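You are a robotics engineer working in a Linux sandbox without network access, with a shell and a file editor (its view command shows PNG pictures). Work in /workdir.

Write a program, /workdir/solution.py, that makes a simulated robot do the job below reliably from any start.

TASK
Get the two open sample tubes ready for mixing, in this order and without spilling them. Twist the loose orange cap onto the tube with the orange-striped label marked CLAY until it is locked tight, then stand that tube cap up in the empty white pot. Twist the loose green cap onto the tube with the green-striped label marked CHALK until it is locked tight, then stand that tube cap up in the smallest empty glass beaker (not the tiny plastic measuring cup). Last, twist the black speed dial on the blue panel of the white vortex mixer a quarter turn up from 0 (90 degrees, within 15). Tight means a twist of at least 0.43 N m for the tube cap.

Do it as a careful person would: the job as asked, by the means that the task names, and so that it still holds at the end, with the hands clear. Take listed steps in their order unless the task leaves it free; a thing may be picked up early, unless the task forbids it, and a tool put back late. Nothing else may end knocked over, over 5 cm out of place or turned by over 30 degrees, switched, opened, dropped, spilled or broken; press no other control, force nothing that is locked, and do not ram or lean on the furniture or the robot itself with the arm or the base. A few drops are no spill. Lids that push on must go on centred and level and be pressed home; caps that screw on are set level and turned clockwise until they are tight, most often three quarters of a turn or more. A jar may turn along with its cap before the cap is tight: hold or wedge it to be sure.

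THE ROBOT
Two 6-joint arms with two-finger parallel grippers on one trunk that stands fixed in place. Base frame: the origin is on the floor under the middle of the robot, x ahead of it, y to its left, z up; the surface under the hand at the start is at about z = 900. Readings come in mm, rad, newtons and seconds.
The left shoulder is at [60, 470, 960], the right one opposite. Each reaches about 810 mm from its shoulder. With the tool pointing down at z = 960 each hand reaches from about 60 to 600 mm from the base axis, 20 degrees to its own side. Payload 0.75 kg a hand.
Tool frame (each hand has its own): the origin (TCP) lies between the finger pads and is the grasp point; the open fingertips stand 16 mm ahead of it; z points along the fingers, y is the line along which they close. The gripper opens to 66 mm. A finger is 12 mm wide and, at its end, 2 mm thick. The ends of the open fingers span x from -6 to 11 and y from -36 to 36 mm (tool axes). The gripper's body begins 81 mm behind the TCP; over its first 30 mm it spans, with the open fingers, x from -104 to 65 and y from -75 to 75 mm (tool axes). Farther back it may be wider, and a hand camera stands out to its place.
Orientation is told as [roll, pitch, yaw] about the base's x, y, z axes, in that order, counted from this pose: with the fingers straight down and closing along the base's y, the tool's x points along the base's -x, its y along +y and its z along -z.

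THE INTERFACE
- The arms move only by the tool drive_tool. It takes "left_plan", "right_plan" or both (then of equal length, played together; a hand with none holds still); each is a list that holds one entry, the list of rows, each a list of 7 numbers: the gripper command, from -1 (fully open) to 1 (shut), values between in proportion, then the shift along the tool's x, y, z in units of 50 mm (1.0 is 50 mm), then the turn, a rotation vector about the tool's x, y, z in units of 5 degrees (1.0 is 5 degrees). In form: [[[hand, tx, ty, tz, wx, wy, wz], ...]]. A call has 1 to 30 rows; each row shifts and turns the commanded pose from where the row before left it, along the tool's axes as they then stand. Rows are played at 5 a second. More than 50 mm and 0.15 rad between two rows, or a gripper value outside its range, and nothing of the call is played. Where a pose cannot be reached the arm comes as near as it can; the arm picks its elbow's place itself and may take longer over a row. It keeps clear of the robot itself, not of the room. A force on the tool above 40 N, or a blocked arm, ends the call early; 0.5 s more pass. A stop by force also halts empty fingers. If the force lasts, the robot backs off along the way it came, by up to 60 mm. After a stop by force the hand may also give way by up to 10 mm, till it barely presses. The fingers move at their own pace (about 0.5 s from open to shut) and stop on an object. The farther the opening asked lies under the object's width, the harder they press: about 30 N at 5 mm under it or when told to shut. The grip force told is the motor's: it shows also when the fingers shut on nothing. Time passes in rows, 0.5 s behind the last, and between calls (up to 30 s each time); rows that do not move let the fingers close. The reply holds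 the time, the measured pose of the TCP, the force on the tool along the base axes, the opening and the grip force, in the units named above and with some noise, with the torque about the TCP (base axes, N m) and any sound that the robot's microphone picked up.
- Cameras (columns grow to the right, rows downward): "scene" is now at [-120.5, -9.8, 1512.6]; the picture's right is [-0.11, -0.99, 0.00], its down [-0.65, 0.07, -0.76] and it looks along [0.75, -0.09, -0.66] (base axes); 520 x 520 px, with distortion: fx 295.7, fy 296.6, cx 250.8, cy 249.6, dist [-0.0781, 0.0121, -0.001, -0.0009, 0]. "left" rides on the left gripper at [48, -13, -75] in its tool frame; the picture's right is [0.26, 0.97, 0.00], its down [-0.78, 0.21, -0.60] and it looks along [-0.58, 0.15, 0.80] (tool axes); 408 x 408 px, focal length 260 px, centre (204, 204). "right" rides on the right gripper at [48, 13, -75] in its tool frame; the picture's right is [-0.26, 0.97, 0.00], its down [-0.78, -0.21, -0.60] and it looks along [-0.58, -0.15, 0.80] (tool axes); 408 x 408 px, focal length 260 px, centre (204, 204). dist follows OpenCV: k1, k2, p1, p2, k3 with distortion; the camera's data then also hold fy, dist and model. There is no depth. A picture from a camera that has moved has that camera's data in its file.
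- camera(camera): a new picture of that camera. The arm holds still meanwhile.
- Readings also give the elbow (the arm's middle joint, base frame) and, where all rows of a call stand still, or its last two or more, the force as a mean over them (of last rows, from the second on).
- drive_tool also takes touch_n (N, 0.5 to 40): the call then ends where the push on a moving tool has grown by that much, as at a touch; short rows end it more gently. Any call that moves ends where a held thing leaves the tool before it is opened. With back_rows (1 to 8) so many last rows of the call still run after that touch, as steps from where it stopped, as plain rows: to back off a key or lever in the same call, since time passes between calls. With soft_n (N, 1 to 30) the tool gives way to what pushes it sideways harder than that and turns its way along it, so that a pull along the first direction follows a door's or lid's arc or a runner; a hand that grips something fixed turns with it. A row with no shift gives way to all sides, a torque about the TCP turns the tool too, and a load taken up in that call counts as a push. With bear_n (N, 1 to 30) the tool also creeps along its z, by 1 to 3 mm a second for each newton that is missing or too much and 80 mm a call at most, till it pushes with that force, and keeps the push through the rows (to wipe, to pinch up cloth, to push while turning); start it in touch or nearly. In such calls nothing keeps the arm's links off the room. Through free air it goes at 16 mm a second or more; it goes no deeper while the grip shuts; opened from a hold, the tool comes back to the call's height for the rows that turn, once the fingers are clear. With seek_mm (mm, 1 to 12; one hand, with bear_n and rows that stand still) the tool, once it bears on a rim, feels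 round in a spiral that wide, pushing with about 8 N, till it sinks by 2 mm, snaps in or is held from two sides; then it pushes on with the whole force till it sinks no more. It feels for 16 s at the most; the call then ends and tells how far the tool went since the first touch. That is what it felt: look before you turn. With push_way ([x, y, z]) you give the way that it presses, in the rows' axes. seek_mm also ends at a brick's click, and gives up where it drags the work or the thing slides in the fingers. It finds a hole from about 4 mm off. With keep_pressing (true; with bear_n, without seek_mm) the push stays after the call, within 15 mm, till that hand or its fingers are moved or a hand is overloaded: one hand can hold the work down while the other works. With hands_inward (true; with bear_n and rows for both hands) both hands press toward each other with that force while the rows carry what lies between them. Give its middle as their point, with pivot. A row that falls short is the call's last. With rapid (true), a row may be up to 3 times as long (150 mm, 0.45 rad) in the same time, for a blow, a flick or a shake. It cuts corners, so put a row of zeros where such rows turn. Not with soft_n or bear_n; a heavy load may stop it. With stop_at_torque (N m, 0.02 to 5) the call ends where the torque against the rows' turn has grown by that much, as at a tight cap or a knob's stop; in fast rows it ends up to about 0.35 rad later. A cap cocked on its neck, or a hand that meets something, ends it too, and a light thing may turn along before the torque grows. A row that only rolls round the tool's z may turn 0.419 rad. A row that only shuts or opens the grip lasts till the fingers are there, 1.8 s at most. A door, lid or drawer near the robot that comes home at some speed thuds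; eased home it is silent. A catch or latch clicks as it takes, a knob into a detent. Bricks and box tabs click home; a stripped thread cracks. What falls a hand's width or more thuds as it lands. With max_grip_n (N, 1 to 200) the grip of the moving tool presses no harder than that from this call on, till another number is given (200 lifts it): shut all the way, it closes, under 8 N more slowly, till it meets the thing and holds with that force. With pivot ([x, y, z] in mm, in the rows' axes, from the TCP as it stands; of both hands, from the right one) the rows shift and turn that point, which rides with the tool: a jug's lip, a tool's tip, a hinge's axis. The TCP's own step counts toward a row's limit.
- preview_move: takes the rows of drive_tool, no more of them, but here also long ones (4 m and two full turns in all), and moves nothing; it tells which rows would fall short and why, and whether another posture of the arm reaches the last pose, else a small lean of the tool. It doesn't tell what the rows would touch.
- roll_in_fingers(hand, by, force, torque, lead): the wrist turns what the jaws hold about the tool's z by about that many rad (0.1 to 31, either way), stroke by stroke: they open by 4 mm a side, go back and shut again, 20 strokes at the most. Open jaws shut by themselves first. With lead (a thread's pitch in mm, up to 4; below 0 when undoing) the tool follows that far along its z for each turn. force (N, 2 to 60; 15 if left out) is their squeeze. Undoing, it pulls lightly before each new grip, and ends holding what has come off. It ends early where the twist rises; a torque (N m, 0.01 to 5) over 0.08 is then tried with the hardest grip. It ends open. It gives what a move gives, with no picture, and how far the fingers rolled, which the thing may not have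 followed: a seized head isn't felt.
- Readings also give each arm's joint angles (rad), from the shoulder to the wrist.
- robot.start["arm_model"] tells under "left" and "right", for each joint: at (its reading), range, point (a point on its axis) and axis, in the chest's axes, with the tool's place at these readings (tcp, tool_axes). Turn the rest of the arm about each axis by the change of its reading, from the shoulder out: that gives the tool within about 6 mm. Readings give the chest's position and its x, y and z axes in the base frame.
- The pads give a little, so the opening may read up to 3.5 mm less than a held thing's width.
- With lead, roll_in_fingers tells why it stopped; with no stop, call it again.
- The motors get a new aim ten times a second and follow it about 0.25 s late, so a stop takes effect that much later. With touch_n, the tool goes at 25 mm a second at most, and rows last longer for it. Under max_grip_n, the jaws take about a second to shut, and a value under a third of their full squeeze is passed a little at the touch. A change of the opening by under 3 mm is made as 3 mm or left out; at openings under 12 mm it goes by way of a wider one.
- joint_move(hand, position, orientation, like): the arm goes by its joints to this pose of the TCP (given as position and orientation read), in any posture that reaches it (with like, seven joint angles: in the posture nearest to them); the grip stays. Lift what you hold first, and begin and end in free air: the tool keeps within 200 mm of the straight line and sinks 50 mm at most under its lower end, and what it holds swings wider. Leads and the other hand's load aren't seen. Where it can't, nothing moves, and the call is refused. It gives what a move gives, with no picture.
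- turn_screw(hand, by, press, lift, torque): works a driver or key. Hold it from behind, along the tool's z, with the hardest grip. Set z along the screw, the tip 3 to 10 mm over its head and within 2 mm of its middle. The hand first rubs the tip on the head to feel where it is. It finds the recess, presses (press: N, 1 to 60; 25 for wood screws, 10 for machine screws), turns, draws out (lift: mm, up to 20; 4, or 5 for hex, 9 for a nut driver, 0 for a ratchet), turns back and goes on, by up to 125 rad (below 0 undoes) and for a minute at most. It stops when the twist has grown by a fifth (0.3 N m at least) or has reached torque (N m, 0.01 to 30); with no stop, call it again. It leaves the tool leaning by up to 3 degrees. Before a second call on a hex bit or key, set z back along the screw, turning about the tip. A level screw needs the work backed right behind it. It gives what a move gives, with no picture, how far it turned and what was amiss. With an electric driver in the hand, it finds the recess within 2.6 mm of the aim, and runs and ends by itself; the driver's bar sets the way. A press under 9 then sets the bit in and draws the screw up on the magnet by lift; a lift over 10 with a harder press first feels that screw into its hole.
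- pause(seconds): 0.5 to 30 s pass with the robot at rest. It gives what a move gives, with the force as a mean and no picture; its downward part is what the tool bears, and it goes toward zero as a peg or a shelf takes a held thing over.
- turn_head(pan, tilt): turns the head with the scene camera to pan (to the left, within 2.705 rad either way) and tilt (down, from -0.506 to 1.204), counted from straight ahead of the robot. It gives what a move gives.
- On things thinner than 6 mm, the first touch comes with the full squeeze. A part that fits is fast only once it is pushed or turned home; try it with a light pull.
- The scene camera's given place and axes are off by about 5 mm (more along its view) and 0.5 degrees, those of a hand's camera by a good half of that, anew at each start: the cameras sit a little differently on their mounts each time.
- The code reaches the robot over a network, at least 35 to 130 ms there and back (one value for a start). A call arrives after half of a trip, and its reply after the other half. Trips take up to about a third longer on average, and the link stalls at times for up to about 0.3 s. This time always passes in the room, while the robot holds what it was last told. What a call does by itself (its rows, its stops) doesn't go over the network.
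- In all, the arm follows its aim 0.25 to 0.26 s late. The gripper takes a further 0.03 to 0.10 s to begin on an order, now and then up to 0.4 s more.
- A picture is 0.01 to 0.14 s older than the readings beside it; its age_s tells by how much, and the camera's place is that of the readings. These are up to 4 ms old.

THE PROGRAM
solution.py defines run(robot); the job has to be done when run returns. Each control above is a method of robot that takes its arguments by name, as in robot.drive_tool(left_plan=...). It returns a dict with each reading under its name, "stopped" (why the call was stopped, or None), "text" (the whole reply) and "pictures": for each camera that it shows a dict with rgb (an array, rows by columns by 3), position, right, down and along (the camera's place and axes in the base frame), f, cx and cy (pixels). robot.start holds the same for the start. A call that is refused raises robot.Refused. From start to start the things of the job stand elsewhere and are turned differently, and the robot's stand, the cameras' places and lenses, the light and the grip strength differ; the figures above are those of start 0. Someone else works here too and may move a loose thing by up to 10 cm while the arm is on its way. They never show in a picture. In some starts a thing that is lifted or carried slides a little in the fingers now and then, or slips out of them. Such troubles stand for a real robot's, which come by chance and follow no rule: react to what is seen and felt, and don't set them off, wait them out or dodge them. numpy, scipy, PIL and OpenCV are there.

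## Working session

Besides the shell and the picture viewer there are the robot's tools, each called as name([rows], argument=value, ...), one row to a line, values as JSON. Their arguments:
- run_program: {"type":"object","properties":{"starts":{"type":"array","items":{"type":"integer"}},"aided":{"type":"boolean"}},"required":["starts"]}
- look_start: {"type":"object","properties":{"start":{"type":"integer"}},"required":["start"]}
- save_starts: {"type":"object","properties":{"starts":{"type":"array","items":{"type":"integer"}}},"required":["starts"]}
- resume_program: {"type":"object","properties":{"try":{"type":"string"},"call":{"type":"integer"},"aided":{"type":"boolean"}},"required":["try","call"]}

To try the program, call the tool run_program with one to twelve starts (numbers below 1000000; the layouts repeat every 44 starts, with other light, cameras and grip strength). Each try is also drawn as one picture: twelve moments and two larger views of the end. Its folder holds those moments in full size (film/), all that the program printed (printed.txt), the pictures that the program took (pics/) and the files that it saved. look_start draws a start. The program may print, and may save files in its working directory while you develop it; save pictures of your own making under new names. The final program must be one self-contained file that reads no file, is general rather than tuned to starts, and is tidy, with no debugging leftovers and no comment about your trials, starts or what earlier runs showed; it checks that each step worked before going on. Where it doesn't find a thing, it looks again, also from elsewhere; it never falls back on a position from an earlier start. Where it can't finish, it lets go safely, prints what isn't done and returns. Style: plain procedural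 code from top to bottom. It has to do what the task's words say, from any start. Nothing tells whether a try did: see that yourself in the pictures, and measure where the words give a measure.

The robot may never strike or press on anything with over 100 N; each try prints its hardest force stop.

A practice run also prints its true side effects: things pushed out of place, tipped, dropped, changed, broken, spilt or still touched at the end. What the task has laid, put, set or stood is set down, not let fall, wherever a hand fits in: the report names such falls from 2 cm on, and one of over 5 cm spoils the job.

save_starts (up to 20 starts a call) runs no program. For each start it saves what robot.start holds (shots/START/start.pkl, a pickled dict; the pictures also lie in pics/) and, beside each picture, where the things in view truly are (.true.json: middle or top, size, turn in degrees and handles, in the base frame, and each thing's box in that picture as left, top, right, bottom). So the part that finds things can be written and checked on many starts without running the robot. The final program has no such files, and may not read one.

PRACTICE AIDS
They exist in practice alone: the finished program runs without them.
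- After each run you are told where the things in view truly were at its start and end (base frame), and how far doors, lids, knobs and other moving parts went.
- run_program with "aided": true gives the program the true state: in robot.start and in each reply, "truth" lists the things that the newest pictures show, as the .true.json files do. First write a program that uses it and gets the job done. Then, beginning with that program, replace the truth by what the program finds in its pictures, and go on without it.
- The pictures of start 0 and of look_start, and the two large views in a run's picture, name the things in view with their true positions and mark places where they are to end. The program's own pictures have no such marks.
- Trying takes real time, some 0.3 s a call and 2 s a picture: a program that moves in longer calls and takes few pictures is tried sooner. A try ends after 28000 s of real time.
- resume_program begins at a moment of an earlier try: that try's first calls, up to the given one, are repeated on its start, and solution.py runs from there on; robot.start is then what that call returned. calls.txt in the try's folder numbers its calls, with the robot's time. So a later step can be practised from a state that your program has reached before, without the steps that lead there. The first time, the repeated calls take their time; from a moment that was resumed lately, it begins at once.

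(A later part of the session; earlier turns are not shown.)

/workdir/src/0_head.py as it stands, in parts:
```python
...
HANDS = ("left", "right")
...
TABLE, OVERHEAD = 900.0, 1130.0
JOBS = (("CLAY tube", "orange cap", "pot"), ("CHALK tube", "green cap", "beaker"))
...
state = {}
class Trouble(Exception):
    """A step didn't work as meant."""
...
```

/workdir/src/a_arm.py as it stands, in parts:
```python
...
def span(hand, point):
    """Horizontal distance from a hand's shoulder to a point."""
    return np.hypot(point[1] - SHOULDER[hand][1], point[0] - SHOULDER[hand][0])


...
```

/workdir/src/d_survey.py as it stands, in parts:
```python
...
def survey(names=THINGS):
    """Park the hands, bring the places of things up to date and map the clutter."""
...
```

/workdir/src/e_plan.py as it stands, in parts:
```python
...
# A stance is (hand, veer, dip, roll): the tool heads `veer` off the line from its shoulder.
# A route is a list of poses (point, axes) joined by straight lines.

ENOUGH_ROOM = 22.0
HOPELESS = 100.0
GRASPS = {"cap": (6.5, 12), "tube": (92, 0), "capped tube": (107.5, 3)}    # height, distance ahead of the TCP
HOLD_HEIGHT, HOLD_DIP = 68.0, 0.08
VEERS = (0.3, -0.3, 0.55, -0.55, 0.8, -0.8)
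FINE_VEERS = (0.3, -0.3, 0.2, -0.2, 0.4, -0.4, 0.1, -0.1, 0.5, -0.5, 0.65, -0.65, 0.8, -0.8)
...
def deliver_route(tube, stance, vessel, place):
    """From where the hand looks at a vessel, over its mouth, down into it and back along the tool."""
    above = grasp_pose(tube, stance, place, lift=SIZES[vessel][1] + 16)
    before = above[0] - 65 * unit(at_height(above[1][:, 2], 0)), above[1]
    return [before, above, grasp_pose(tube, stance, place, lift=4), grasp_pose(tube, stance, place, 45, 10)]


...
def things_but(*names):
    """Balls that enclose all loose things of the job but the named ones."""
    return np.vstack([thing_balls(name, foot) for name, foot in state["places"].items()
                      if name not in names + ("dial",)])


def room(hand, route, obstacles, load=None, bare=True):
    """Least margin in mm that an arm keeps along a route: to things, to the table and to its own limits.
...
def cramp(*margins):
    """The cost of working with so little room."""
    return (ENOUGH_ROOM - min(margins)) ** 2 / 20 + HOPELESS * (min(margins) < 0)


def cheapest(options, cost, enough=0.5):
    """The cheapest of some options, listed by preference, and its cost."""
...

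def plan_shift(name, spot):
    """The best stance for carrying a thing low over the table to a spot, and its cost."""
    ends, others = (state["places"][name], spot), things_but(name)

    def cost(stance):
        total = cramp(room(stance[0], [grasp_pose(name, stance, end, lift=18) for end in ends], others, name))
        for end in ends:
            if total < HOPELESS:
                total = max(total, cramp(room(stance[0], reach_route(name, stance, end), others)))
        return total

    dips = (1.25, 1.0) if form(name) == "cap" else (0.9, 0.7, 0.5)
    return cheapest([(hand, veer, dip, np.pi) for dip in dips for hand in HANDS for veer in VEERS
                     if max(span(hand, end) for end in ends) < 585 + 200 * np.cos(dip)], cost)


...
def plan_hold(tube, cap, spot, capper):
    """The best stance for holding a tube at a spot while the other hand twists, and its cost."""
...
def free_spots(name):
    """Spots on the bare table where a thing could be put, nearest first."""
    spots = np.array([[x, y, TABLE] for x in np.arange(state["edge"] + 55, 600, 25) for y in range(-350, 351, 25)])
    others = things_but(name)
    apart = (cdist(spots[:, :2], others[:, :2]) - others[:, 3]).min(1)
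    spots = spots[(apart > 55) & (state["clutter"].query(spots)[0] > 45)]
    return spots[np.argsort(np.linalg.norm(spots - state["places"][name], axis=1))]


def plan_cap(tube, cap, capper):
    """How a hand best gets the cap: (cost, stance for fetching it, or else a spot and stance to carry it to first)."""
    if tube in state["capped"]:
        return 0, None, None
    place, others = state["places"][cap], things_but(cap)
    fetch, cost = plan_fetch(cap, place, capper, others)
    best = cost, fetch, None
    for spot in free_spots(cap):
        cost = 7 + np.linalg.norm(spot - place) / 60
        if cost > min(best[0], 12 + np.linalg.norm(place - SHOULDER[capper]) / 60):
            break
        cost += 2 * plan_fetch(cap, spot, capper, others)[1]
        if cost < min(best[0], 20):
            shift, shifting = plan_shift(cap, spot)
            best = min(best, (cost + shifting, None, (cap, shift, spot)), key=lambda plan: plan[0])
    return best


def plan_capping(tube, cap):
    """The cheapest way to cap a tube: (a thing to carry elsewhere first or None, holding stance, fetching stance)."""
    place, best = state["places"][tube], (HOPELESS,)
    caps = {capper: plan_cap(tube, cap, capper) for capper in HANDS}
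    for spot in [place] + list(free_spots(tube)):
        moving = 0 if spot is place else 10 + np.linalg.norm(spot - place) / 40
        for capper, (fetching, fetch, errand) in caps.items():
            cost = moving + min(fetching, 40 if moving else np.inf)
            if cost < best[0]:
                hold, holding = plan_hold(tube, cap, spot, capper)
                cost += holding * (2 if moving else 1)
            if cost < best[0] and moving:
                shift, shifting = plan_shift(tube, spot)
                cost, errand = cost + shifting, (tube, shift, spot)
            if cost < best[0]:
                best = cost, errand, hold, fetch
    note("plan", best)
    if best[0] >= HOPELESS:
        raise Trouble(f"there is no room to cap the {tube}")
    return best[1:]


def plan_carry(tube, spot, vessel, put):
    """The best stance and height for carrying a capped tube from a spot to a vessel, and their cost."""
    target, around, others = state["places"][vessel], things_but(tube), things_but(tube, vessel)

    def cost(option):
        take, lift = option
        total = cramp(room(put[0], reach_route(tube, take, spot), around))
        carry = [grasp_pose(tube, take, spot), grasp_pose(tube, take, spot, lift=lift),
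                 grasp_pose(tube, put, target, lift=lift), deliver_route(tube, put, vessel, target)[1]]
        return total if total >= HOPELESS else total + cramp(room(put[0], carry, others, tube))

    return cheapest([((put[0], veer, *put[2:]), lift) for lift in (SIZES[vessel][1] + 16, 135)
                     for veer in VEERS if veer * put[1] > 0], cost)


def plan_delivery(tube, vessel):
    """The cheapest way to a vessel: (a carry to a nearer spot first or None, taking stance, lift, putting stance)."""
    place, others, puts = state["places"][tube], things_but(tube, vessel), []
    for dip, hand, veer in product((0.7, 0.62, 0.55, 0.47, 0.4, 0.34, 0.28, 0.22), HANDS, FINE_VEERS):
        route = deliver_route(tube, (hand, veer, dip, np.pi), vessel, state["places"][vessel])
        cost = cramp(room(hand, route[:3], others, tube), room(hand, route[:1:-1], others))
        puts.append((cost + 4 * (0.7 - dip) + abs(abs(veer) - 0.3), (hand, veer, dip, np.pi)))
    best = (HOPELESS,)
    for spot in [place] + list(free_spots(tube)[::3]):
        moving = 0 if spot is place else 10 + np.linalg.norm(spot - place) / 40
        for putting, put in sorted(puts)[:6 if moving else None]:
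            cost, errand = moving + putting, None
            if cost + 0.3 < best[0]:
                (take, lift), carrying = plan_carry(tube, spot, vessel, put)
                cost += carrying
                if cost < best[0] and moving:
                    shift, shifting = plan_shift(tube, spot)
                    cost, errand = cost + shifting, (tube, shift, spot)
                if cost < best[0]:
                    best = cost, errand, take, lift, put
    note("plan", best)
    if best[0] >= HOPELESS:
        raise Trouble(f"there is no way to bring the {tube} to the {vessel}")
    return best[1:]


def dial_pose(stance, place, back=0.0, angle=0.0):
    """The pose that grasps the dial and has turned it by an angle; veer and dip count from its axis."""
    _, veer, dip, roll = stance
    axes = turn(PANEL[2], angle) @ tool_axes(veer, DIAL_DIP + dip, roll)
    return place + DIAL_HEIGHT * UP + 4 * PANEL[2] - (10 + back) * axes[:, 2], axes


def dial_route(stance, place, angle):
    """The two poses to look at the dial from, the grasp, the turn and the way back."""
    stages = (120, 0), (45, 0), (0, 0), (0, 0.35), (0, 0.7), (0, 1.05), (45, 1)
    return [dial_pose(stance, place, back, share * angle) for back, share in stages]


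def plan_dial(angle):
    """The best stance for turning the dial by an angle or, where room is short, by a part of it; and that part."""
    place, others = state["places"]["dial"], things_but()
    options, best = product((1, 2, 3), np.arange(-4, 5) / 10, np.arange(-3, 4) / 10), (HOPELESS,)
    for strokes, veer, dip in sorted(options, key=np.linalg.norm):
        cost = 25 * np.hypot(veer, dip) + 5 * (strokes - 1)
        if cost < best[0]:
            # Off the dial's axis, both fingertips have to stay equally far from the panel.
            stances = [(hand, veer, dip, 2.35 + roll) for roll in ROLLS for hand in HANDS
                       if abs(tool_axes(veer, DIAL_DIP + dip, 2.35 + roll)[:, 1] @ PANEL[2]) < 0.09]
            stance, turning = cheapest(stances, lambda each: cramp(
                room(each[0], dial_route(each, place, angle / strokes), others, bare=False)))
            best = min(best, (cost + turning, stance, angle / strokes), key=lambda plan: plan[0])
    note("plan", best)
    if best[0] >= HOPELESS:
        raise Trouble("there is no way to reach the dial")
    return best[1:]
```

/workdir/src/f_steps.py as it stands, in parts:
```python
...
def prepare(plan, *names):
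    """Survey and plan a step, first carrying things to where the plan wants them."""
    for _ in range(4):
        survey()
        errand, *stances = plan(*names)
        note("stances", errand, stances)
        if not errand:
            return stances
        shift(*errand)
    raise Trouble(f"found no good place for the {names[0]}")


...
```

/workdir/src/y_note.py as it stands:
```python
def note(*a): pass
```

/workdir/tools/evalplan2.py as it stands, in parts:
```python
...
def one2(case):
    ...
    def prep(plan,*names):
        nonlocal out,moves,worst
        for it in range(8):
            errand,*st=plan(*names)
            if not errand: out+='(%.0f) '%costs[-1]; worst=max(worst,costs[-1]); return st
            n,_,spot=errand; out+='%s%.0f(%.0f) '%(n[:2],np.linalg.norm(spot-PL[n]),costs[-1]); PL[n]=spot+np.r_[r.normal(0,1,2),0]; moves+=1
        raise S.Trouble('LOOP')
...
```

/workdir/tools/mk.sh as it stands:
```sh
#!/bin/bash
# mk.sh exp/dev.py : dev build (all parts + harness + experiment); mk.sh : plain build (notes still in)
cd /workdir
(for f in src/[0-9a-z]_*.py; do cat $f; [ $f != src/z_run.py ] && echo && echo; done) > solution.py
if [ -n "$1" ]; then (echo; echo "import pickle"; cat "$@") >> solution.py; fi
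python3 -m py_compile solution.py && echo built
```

```bash
cd /workdir; cp -r src tmp/src_before_aside; python3 - <<'E'
p='src/e_plan.py'; s=open(p).read()
a=s.index('def plan_capping(tube, cap):'); b=s.index('def plan_carry(')
s=s[:a]+'''def plan_capping(tube, cap):
    """The cheapest way to cap a tube: (cost, errand, holding stance, fetching stance)."""
    place, best = state["places"][tube], (HOPELESS,)
    least = {capper: supposing(tube, NOWHERE, plan_cap, tube, cap, capper)[0] for capper in HANDS}
    for spot, capper in product([place] + list(free_spots(tube)), HANDS):
        cost, errand = carrying_cost(place, spot), None
        if cost + least[capper] < best[0]:
            hold, holding = plan_hold(tube, cap, spot, capper)
            cost += holding * (1 if spot is place else 2)
        if cost + least[capper] < best[0] and spot is not place:
            shifting, errand = plan_errand(tube, spot)
            cost += shifting
        if cost + least[capper] < best[0]:
            fetching, cap_errand, fetch = supposing(tube, spot, plan_cap, tube, cap, capper)
            best = cheaper(best, (cost + fetching, errand or cap_errand, hold, fetch))
    return best


'''+s[b:]
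def rep(old,new):
    global s
    assert s.count(old)==1,old
    s=s.replace(old,new)
rep('''# A route is a list of poses (point, axes) joined by straight lines.
''','''# A route is a list of poses (point, axes) joined by straight lines.
# An errand is (thing, stance, spot): a carry that has to come first, or None.
''')
rep('''HOPELESS = 100.0
''','''HOPELESS = 100.0
NOWHERE = np.array([3000.0, 0, TABLE])
''')
rep('''def plan_shift(name, spot):
    """The best stance for carrying a thing low over the table to a spot, and its cost."""
''','''def cheaper(*plans):
    """The cheapest of some plans that begin with their cost."""
    return min(plans, key=lambda plan: plan[0])


def supposing(name, spot, plan, *arguments):
    """What a plan would be if a thing stood at a spot."""
    place, state["places"][name] = state["places"][name], spot
    result = plan(*arguments)
    state["places"][name] = place
    return result


def carrying_cost(place, spot):
    """The cost of taking a tube to another spot, even with all the room."""
    return 0 if spot is place else 10 + np.linalg.norm(spot - place) / 40


def plan_errand(name, spot):
    """The cheapest way to carry a thing low over the table to a spot: (cost, errand)."""
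''')
rep('''    return cheapest([(hand, veer, dip, np.pi) for dip in dips for hand in HANDS for veer in VEERS
                     if max(span(hand, end) for end in ends) < 585 + 200 * np.cos(dip)], cost)
''','''    stance, total = cheapest([(hand, veer, dip, np.pi) for dip in dips for hand in HANDS for veer in VEERS
                              if max(span(hand, end) for end in ends) < 585 + 200 * np.cos(dip)], cost)
    return total, (name, stance, spot)
''')
rep('''    """Spots on the bare table where a thing could be put, nearest first."""''','''    """Other spots on the bare table where a thing could be put, nearest first."""''')
rep('''    spots = spots[(apart > 55) & (state["clutter"].query(spots)[0] > 45)]
    return spots[np.argsort(np.linalg.norm(spots - state["places"][name], axis=1))]
''','''    ways = np.linalg.norm(spots - state["places"][name], axis=1)
    free = (apart > 55) & (ways > 10) & (state["clutter"].query(spots)[0] > 45)
    return spots[free][np.argsort(ways[free])]
''')
rep('''    """How a hand best gets the cap: (cost, stance for fetching it, or else a spot and stance to carry it to first)."""''',
'''    """The cheapest way for a hand to get a tube's cap: (cost, errand, fetching stance)."""''')
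rep('''    best = cost, fetch, None
''','''    best = cost, None, fetch
''')
rep('''            shift, shifting = plan_shift(cap, spot)
            best = min(best, (cost + shifting, None, (cap, shift, spot)), key=lambda plan: plan[0])
''','''            shifting, errand = plan_errand(cap, spot)
            best = cheaper(best, (cost + shifting, errand, None))
''')
a=s.index('def plan_delivery('); b=s.index('def dial_pose(')
s=s[:a]+'''def plan_delivery(tube, vessel):
    """The cheapest way to bring a tube to a vessel: (cost, errand, taking stance, lift, putting stance)."""
    place, others, puts = state["places"][tube], things_but(tube, vessel), []
    for dip, hand, veer in product((0.7, 0.62, 0.55, 0.47, 0.4, 0.34, 0.28, 0.22, 0.15), HANDS, FINE_VEERS):
        route = deliver_route(tube, (hand, veer, dip, np.pi), vessel, state["places"][vessel])
        cost = cramp(room(hand, route[:3], others, tube), room(hand, route[:1:-1], others))
        puts.append((cost + 4 * (0.7 - dip) + 6 * (dip < 0.2) + abs(abs(veer) - 0.3), (hand, veer, dip, np.pi)))
    best = (HOPELESS,)
    for spot in [place] + list(free_spots(tube)[::3]):
        for putting, put in sorted(puts)[:None if spot is place else 6]:
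            cost, errand = carrying_cost(place, spot) + putting, None
            if cost + 0.3 < best[0]:
                (take, lift), carrying = plan_carry(tube, spot, vessel, put)
                cost += carrying
                if cost < best[0] and spot is not place:
                    shifting, errand = plan_errand(tube, spot)
                    cost += shifting
                best = cheaper(best, (cost, errand, take, lift, put))
    return best


def plan_step(plan, tube, thing):
    """The cheapest way to do a step with a tube, if need be by putting the other tube or its cap aside first."""
    best = plan(tube, thing)
    for name in [name for job in JOBS if tube not in job for name in job[:2] if name not in state["done"]]:
        least = supposing(name, NOWHERE, plan, tube, thing)[0] if best[0] > 25 else HOPELESS
        for spot in free_spots(name)[5::6]:
            cost = 5 + carrying_cost(state["places"][name], spot)
            if cost + least < best[0]:
                shifting, errand = plan_errand(name, spot)
                if cost + shifting + least < best[0]:
                    best = cheaper(best, (cost + shifting + supposing(name, spot, plan, tube, thing)[0], errand))
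    note("plan", best)
    if best[0] >= HOPELESS:
        raise Trouble(f"there is no room to bring the {tube} and the {thing} together")
    return best[1:]


'''+s[b:]
rep('''            best = min(best, (cost + turning, stance, angle / strokes), key=lambda plan: plan[0])''','''            best = cheaper(best, (cost + turning, stance, angle / strokes))''')
open(p,'w').write(s)
p='src/f_steps.py'; s=open(p).read()
rep('''        errand, *stances = plan(*names)
''','''        errand, *stances = plan_step(plan, *names)
''')
rep('''    for _ in range(4):
        survey()''','''    for _ in range(5):
        survey()''')
open(p,'w').write(s)
E
sed -i 's/errand,\*st=plan(\*names)/errand,*st=S.plan_step(plan,*names)/' tools/evalplan2.py; grep -n "plan_shift" src/*.py
export OMP_NUM_THREADS=1 OPENBLAS_NUM_THREADS=1; time timeout 575 python3 tools/evalplan2.py n35 n116 m35 m79 x18 n28 n72 m4 m9 m19 m84
```

```text
n35  | C CH68(30) CL71(13) (0) D (0) | C CH105(13) (0) D (1) | dial(0) 14s
n116 | C CL136(14) (0) D (1) | C CH30(11) CH26(11) (0) D CH50(20) (8) | dial(0) 7s
m35  | C CH58(35) CL175(18) (0) D (0) | C CH111(13) (0) D (1) | dial(0) 65s
m79  | C CH41(30) CL78(13) (0) D (0) | C CH89(12) (0) D (5) | dial(0) 13s
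x18  | C CH150(31) CL53(12) (0) D (0) | C CH56(11) (0) D (0) | dial(0) 27s
n28  | C CL154(14) (1) D (0) | C CH26(11) (0) D CH50(26) (15) | dial(0) 6s
n72  | C CL165(14) (0) D (0) | C CH28(11) (0) D (21) | dial(0) 6s
m4   | C (5) D CL18(63) (52) | C CH86(13) (0) D (2) | dial(0) 29s
m9   | C CL48(11) (0) D (0) | C (0) D CH155(53) (39) | dial(0) 5s
m19  | C (13) D (2) | C CH44(11) (0) D CH149(54) (40) | dial(0) 4s
m84  | C (6) D (0) | C CH65(12) (0) D CH70(34) (22) | dial(0) 6s
n 4 fail 0.0 moves 3.00 worst50/95 [12. 20.] time 8 max 14
m 6 fail 0.0 moves 2.33 worst50/95 [30. 49.] time 20 max 65
x 1 fail 0.0 moves 3.00 worst50/95 [0. 0.] time 27 max 27
real	1m44.927s
user	3m7.793s
sys	0m0.695s
```

```bash
cd /workdir; export OMP_NUM_THREADS=1 OPENBLAS_NUM_THREADS=1; (python3 tools/evalplan2.py n0-263 m0-131 x0-87 > tmp/plan_all.txt 2>&1 &) ; tools/mk.sh exp/dev.py
```

```text
built
```

run_program(starts=[8960,8967,8950,9004])

```text
start 8960: the program ran to its end; ended at 549 s after 312 calls; force stops 0; side effects: none; picture: runs/049_start8960/film.png
truly, at the start (base frame, mm): sample tube middle [445.0, -193.0, 955.0], turned 64.0 degrees; rod pot middle [565.0, -172.0, 945.0], turned 157.0 degrees; sample tube middle [453.0, -125.0, 955.0], turned -3.0 degrees; small beaker middle [668.0, -113.0, 936.0], turned -55.0 degrees; vortex speed dial middle [593.0, 58.0, 953.0], turned to 0.0 degrees (shut 0.0, open 180.0); tube cap middle [350.0, -190.0, 906.0], turned -90.0 degrees; tube cap middle [350.0, -30.0, 906.0], turned -90.0 degrees; heat dial middle [559.0, 370.0, 951.0], turned to 0.0 degrees (shut 0.0, open 180.0); beaker with blue crystals middle [580.0, 485.0, 947.0], turned -90.0 degrees; large beaker middle [595.0, 590.0,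 956.0], turned -90.0 degrees; stir dial middle [559.0, 270.0, 951.0], turned to 0.0 degrees (shut 0.0, open 180.0); measuring cup middle [542.0, -395.0, 919.0], turned -90.0 degrees; glass beaker middle [408.0, -537.0, 945.0], turned -115.0 degrees; tube cap middle [341.0, -590.0, 993.0], turned -110.0 degrees; sample tube middle [341.0, -590.0, 948.0], turned -110.0 degrees
truly, at the end (base frame, mm): sample tube middle [565.0, -171.0, 959.0], turned 34.0 degrees; rod pot middle [565.0, -172.0, 945.0], turned 157.0 degrees; sample tube middle [671.0, -112.0, 959.0], turned -34.0 degrees; small beaker middle [668.0, -113.0, 936.0], turned -56.0 degrees; vortex speed dial middle [594.0, 56.0, 953.0], turned to 88.8 degrees (shut 0.0, open 180.0); tube cap middle [341.0, -590.0, 993.0], turned -110.0 degrees; glass beaker middle [408.0, -537.0, 945.0], turned -115.0 degrees; sample tube middle [341.0, -590.0, 948.0], turned -110.0 degrees; rubber stopper middle [403.0, -554.0, 922.0], turned -90.0 degrees; heat dial middle [559.0, 370.0, 951.0], turned to 0.0 degrees (shut 0.0, open 180.0); measuring cup middle [542.0, -395.0, 919.0], turned -90.0 degrees; stir dial middle [559.0, 270.0, 951.0], turned to 0.0 degrees (shut 0.0, open 180.0); rate key middle [514.0, -607.0, 945.0], slid to -0.0 (shut 0.0, open 2.0); beaker with blue crystals middle [580.0, 485.0, 947.0], turned -90.0 degrees; tube cap middle [565.0, -171.0, 1011.0], turned 122.0 degrees; volume key middle [514.0, -631.0, 945.0], slid to -0.0 (shut 0.0, open 2.0)
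truly, parts that move: vortex speed dial turns from 0 (shut) to 180 (open) degrees: 0 at the start, 0 to 88.8 on the way, 88.8 at the end; heat dial turns from 0 (shut) to 180 (open) degrees: 0 at the start, 0 to 0 on the way, 0 at the end; stir dial turns from 0 (shut) to 180 (open) degrees: 0 at the start, 0 to 0 on the way, 0 at the end; rate key slides from 0 (shut) to 2 (open) mm: -0 at the start, -0 to -0 on the way, -0 at the end; stop key slides from 0 (shut) to 2 (open) mm: -0 at the start, -0 to -0 on the way, -0 at the end; run key slides from 0 (shut) to 2 (open) mm: -0 at the start, -0 to -0 on the way, -0 at the end; volume key slides from 0 (shut) to 2 (open) mm: -0 at the start, -0 to -0 on the way, -0 at the end; vortex cup slides from 0 (shut) to 4 (open) mm: -0 at the start, -0 to -0 on the way, -0 at the end
Done.

start 8967: the program ran to its end; ended at 500 s after 293 calls; force stops 0; side effects: none; picture: runs/049_start8967/film.png
truly, at the start (base frame, mm): sample tube middle [503.0, -167.0, 955.0], turned -167.0 degrees; rod pot middle [631.0, -251.0, 945.0], turned 159.0 degrees; sample tube middle [452.0, -104.0, 955.0], turned -106.0 degrees; small beaker middle [657.0, -160.0, 936.0], turned -100.0 degrees; vortex speed dial middle [593.0, 58.0, 953.0], turned to 0.0 degrees (shut 0.0, open 180.0); tube cap middle [350.0, -190.0, 906.0], turned -90.0 degrees; tube cap middle [350.0, -30.0, 906.0], turned -90.0 degrees; heat dial middle [559.0, 370.0, 951.0], turned to 0.0 degrees (shut 0.0, open 180.0); beaker with blue crystals middle [580.0, 485.0, 947.0], turned -90.0 degrees; large beaker middle [595.0, 590.0, 956.0], turned -90.0 degrees; stir dial middle [559.0, 270.0, 951.0], turned to 0.0 degrees (shut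 0.0, open 180.0); measuring cup middle [542.0, -395.0, 919.0], turned -90.0 degrees; glass beaker middle [408.0, -537.0, 945.0], turned -115.0 degrees; tube cap middle [341.0, -590.0, 993.0], turned -110.0 degrees
truly, at the end (base frame, mm): sample tube middle [631.0, -253.0, 959.0], turned 166.0 degrees; rod pot middle [631.0, -251.0, 945.0], turned 159.0 degrees; sample tube middle [657.0, -162.0, 959.0], turned -139.0 degrees; small beaker middle [657.0, -160.0, 936.0], turned -100.0 degrees; vortex speed dial middle [594.0, 56.0, 953.0], turned to 90.3 degrees (shut 0.0, open 180.0); tube cap middle [341.0, -590.0, 993.0], turned -110.0 degrees; sample tube middle [341.0, -590.0, 948.0], turned -110.0 degrees; glass beaker middle [408.0, -537.0, 945.0], turned -115.0 degrees; rubber stopper middle [403.0, -554.0, 922.0], turned -90.0 degrees; heat dial middle [559.0, 370.0, 951.0], turned to 0.0 degrees (shut 0.0, open 180.0); measuring cup middle [542.0, -395.0, 919.0], turned -90.0 degrees; stir dial middle [559.0, 270.0, 951.0], turned to 0.0 degrees (shut 0.0, open 180.0); beaker with blue crystals middle [580.0, 485.0, 947.0], turned -90.0 degrees; rate key middle [514.0, -607.0, 945.0], slid to -0.0 (shut 0.0, open 2.0); volume key middle [514.0, -631.0, 945.0], slid to -0.0 (shut 0.0, open 2.0); tube cap middle [631.0, -253.0, 1011.0], turned 116.0 degrees
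truly, parts that move: vortex speed dial turns from 0 (shut) to 180 (open) degrees: 0 at the start, 0 to 90.3 on the way, 90.3 at the end; heat dial turns from 0 (shut) to 180 (open) degrees: 0 at the start, 0 to 0 on the way, 0 at the end; stir dial turns from 0 (shut) to 180 (open) degrees: 0 at the start, 0 to 0 on the way, 0 at the end; rate key slides from 0 (shut) to 2 (open) mm: -0 at the start, -0 to -0 on the way, -0 at the end; volume key slides from 0 (shut) to 2 (open) mm: -0 at the start, -0 to -0 on the way, -0 at the end; stop key slides from 0 (shut) to 2 (open) mm: -0 at the start, -0 to -0 on the way, -0 at the end; vortex cup slides from 0 (shut) to 4 (open) mm: -0 at the start, -0 to -0 on the way, -0 at the end; run key slides from 0 (shut) to 2 (open) mm: -0 at the start, -0 to -0 on the way, -0 at the end
Done.

start 8950: the program ran to its end; ended at 507 s after 295 calls; force stops 0; side effects: none; picture: runs/049_start8950/film.png
truly, at the start (base frame, mm): sample tube middle [490.0, -264.0, 955.0], turned 16.0 degrees; rod pot middle [583.0, -284.0, 945.0], turned -163.0 degrees; sample tube middle [411.0, 125.0, 955.0], turned 40.0 degrees; small beaker middle [667.0, -145.0, 936.0], turned -144.0 degrees; vortex speed dial middle [593.0, 58.0, 953.0], turned to 0.0 degrees (shut 0.0, open 180.0); tube cap middle [350.0, -190.0, 906.0], turned -90.0 degrees; tube cap middle [350.0, -30.0, 906.0], turned -90.0 degrees; heat dial middle [559.0, 370.0, 951.0], turned to 0.0 degrees (shut 0.0, open 180.0); beaker with blue crystals middle [580.0, 485.0, 947.0], turned -90.0 degrees; large beaker middle [595.0, 590.0, 956.0], turned -90.0 degrees; stir dial middle [559.0, 270.0, 951.0], turned to 0.0 degrees (shut 0.0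, open 180.0); measuring cup middle [542.0, -395.0, 919.0], turned -90.0 degrees; glass beaker middle [408.0, -537.0, 945.0], turned -115.0 degrees; tube cap middle [341.0, -590.0, 993.0], turned -110.0 degrees
truly, at the end (base frame, mm): sample tube middle [583.0, -283.0, 959.0], turned 0.0 degrees; rod pot middle [583.0, -284.0, 945.0], turned -163.0 degrees; sample tube middle [671.0, -144.0, 959.0], turned -12.0 degrees; small beaker middle [667.0, -145.0, 936.0], turned -144.0 degrees; vortex speed dial middle [593.0, 57.0, 953.0], turned to 87.3 degrees (shut 0.0, open 180.0); tube cap middle [341.0, -590.0, 993.0], turned -110.0 degrees; glass beaker middle [408.0, -537.0, 945.0], turned -115.0 degrees; sample tube middle [341.0, -590.0, 948.0], turned -110.0 degrees; rubber stopper middle [403.0, -553.0, 922.0], turned -90.0 degrees; tube cap middle [583.0, -283.0, 1011.0], turned 119.0 degrees; heat dial middle [559.0, 370.0, 951.0], turned to 0.0 degrees (shut 0.0, open 180.0); measuring cup middle [542.0, -395.0, 919.0], turned -90.0 degrees; stir dial middle [559.0, 270.0, 951.0], turned to 0.0 degrees (shut 0.0, open 180.0); rate key middle [514.0, -607.0, 945.0], slid to -0.0 (shut 0.0, open 2.0); beaker with blue crystals middle [580.0, 485.0, 947.0], turned -90.0 degrees; volume key middle [514.0, -631.0, 945.0], slid to -0.0 (shut 0.0, open 2.0)
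truly, parts that move: vortex speed dial turns from 0 (shut) to 180 (open) degrees: 0 at the start, 0 to 87.3 on the way, 87.3 at the end; heat dial turns from 0 (shut) to 180 (open) degrees: 0 at the start, 0 to 0 on the way, 0 at the end; stir dial turns from 0 (shut) to 180 (open) degrees: 0 at the start, 0 to 0 on the way, 0 at the end; rate key slides from 0 (shut) to 2 (open) mm: -0 at the start, -0 to -0 on the way, -0 at the end; volume key slides from 0 (shut) to 2 (open) mm: -0 at the start, -0 to -0 on the way, -0 at the end; stop key slides from 0 (shut) to 2 (open) mm: -0 at the start, -0 to -0 on the way, -0 at the end; vortex cup slides from 0 (shut) to 4 (open) mm: -0 at the start, -0 to -0 on the way, -0 at the end; run key slides from 0 (shut) to 2 (open) mm: -0 at the start, -0 to -0 on the way, -0 at the end
Done.

start 9004: the program ran to its end; ended at 549 s after 330 calls; force stops 0; side effects: none; picture: runs/049_start9004/film.png
truly, at the start (base frame, mm): sample tube middle [445.0, -193.0, 955.0], turned 64.0 degrees; rod pot middle [565.0, -172.0, 945.0], turned 157.0 degrees; sample tube middle [453.0, -125.0, 955.0], turned -3.0 degrees; small beaker middle [668.0, -113.0, 936.0], turned -55.0 degrees; vortex speed dial middle [593.0, 58.0, 953.0], turned to 0.0 degrees (shut 0.0, open 180.0); tube cap middle [350.0, -190.0, 906.0], turned -90.0 degrees; tube cap middle [350.0, -30.0, 906.0], turned -90.0 degrees; heat dial middle [559.0, 370.0, 951.0], turned to 0.0 degrees (shut 0.0, open 180.0); beaker with blue crystals middle [580.0, 485.0, 947.0], turned -90.0 degrees; large beaker middle [595.0, 590.0, 956.0], turned -90.0 degrees; stir dial middle [559.0, 270.0, 951.0], turned to 0.0 degrees (shut 0.0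, open 180.0); measuring cup middle [542.0, -395.0, 919.0], turned -90.0 degrees; glass beaker middle [408.0, -537.0, 945.0], turned -115.0 degrees; tube cap middle [341.0, -590.0, 993.0], turned -110.0 degrees
truly, at the end (base frame, mm): sample tube middle [567.0, -172.0, 959.0], turned 48.0 degrees; rod pot middle [565.0, -172.0, 945.0], turned 157.0 degrees; sample tube middle [669.0, -112.0, 959.0], turned -31.0 degrees; small beaker middle [668.0, -113.0, 936.0], turned -55.0 degrees; vortex speed dial middle [593.0, 57.0, 953.0], turned to 88.3 degrees (shut 0.0, open 180.0); tube cap middle [341.0, -590.0, 993.0], turned -110.0 degrees; sample tube middle [341.0, -590.0, 948.0], turned -110.0 degrees; glass beaker middle [408.0, -537.0, 945.0], turned -115.0 degrees; rubber stopper middle [403.0, -553.0, 922.0], turned -90.0 degrees; heat dial middle [559.0, 370.0, 951.0], turned to 0.0 degrees (shut 0.0, open 180.0); measuring cup middle [542.0, -395.0, 919.0], turned -90.0 degrees; stir dial middle [559.0, 270.0, 951.0], turned to 0.0 degrees (shut 0.0, open 180.0); rate key middle [514.0, -607.0, 945.0], slid to -0.0 (shut 0.0, open 2.0); beaker with blue crystals middle [580.0, 485.0, 947.0], turned -90.0 degrees; volume key middle [514.0, -631.0, 945.0], slid to -0.0 (shut 0.0, open 2.0); tube cap middle [567.0, -172.0, 1011.0], turned 114.0 degrees
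truly, parts that move: vortex speed dial turns from 0 (shut) to 180 (open) degrees: 0 at the start, 0 to 88.3 on the way, 88.3 at the end; heat dial turns from 0 (shut) to 180 (open) degrees: 0 at the start, 0 to 0 on the way, 0 at the end; stir dial turns from 0 (shut) to 180 (open) degrees: 0 at the start, 0 to 0 on the way, 0 at the end; rate key slides from 0 (shut) to 2 (open) mm: -0 at the start, -0 to -0 on the way, -0 at the end; volume key slides from 0 (shut) to 2 (open) mm: -0 at the start, -0 to -0 on the way, -0 at the end; stop key slides from 0 (shut) to 2 (open) mm: -0 at the start, -0 to -0 on the way, -0 at the end; vortex cup slides from 0 (shut) to 4 (open) mm: -0 at the start, -0 to -0 on the way, -0 at the end; run key slides from 0 (shut) to 2 (open) mm: -0 at the start, -0 to -0 on the way, -0 at the end
Done.
```

```bash
cd /workdir; grep -h -E " (plan|TROUBLE|CRASH) " runs/049_start8960/dbg.txt runs/049_start9004/dbg.txt | cut -c1-140; grep -c -E "TROUBLE|CRASH" runs/049_*/dbg.txt; for i in $(seq 56); do pgrep -f evalplan2 >/dev/null || break; sleep 10; done; cat tmp/plan_all.txt
```

```text
68/164 plan (21.07 (CHALK tube (right 0.80 0.90 3.14) [520.,-50.,900.]))
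88/202 plan (2.89 None (left 0.00 0.08 0.00) (right 0.00 1.57 0.00))
140/284 plan (0.00 None (right -0.30 0.70 3.14) 106 (right -0.30 0.70 3.14))
171/329 plan (13.20 (CHALK tube (right 0.30 0.90 3.14) [445.,-150.,900.]) (left 0.00 0.08 0.00) (right 0.00 1.57 0.00))
191/358 plan (0.04 None (left 0.00 0.08 0.00) (right 0.00 1.57 0.00))
245/441 plan (18.08 (CHALK tube (right 0.30 0.90 3.14) [495.,-100.,900.]) (right 0.30 0.47 3.14) 87 (right 0.40 0.47 3.14))
266/473 plan (6.31 None (right 0.30 0.47 3.14) 87 (right 0.40 0.47 3.14))
299/520 plan (0.00 (left 0.00 0.00 2.35) 1.57)
68/160 plan (14.59 (CLAY tube (right 0.30 0.90 3.14) [315.,-100.,900.]) (left 0.00 0.08 0.00) (right 0.00 1.57 -0.25))
93/193 plan (0.54 None (left 0.00 0.08 0.00) (right 0.00 1.57 -0.25))
150/278 plan (0.46 None (right -0.30 0.70 3.14) 135 (right -0.30 0.70 3.14))
184/327 plan (10.72 (CHALK tube (right 0.30 0.90 3.14) [445.,-150.,900.]) (left 0.00 0.08 0.00) (right 0.00 1.57 0.00))
206/356 plan (0.04 None (left 0.00 0.08 0.00) (right 0.00 1.57 0.00))
259/440 plan (17.97 (CHALK tube (right 0.30 0.90 3.14) [445.,-100.,900.]) (right 0.30 0.47 3.14) 87 (right 0.40 0.47 3.14))
281/472 plan (6.71 None (right 0.30 0.47 3.14) 87 (right 0.40 0.47 3.14))
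313/519 plan (0.00 (left 0.00 0.00 2.35) 1.57)
runs/049_start8950/dbg.txt:0
runs/049_start8960/dbg.txt:0
runs/049_start8967/dbg.txt:0
runs/049_start9004/dbg.txt:0
m7   | C or17(11) (4) D (2) | C CH121(13) (0) D FAIL there is no room to bring the CHALK tube and the beaker together 3s
m15  | C CL55(12) (0) D (0) | C CH113(13) (0) D FAIL there is no room to bring the CHALK tube and the beaker together 2s
m55  | C CL132(14) CL37(11) (0) D (0) | C CH39(11) (0) D FAIL there is no room to bring the CHALK tube and the beaker together 1s
m107 | C CL241(28) or193(11) (0) D CL136(14) (1) | C CH46(12) (0) D CH57(18) (6) | dial(0) 24s
x4   | C CL162(31) or67(12) (3) D (9) | C CH62(12) (0) D FAIL there is no room to bring the CHALK tube and the beaker together 23s
x31  | C CL133(31) (9) D (0) | C gr32(8) (0) D FAIL there is no room to bring the CHALK tube and the beaker together 4s
x39  | C CL164(25) (1) D (0) | C CH104(13) (0) D FAIL there is no room to bring the CHALK tube and the beaker together 4s
x44  | C CL86(13) (0) D (0) | C (0) D FAIL there is no room to bring the CHALK tube and the beaker together 2s
x45  | C (0) D (0) | C CH139(14) (0) D FAIL there is no room to bring the CHALK tube and the beaker together 2s
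x48  | C (0) D (0) | C CH162(24) gr147(9) (0) D FAIL there is no room to bring the CHALK tube and the beaker together 8s
x49  | C CL125(18) (4) D (0) | C CH222(16) (0) D FAIL there is no room to bring the CHALK tube and the beaker together 12s
x65  | C CL48(11) (0) D (0) | C CH47(11) (0) D FAIL there is no room to bring the CHALK tube and the beaker together 2s
x71  | C CL84(28) (9) D (2) | C CH62(19) CH25(18) gr43(8) (0) D FAIL there is no room to bring the CHALK tube and the beaker together 5s
x77  | C (0) D (0) | C CH47(11) (0) D FAIL there is no room to bring the CHALK tube and the beaker together 2s
x80  | C CL65(12) (0) D (0) | C (0) D FAIL there is no room to bring the CHALK tube and the beaker together 2s
n 264 fail 0.0 moves 1.73 worst50/95 [ 2. 15.] time 4 max 22
m 132 fail 3.0 moves 1.83 worst50/95 [ 2. 18.] time 5 max 45
x 88 fail 11.0 moves 1.84 worst50/95 [ 2. 16.] time 5 max 24
```

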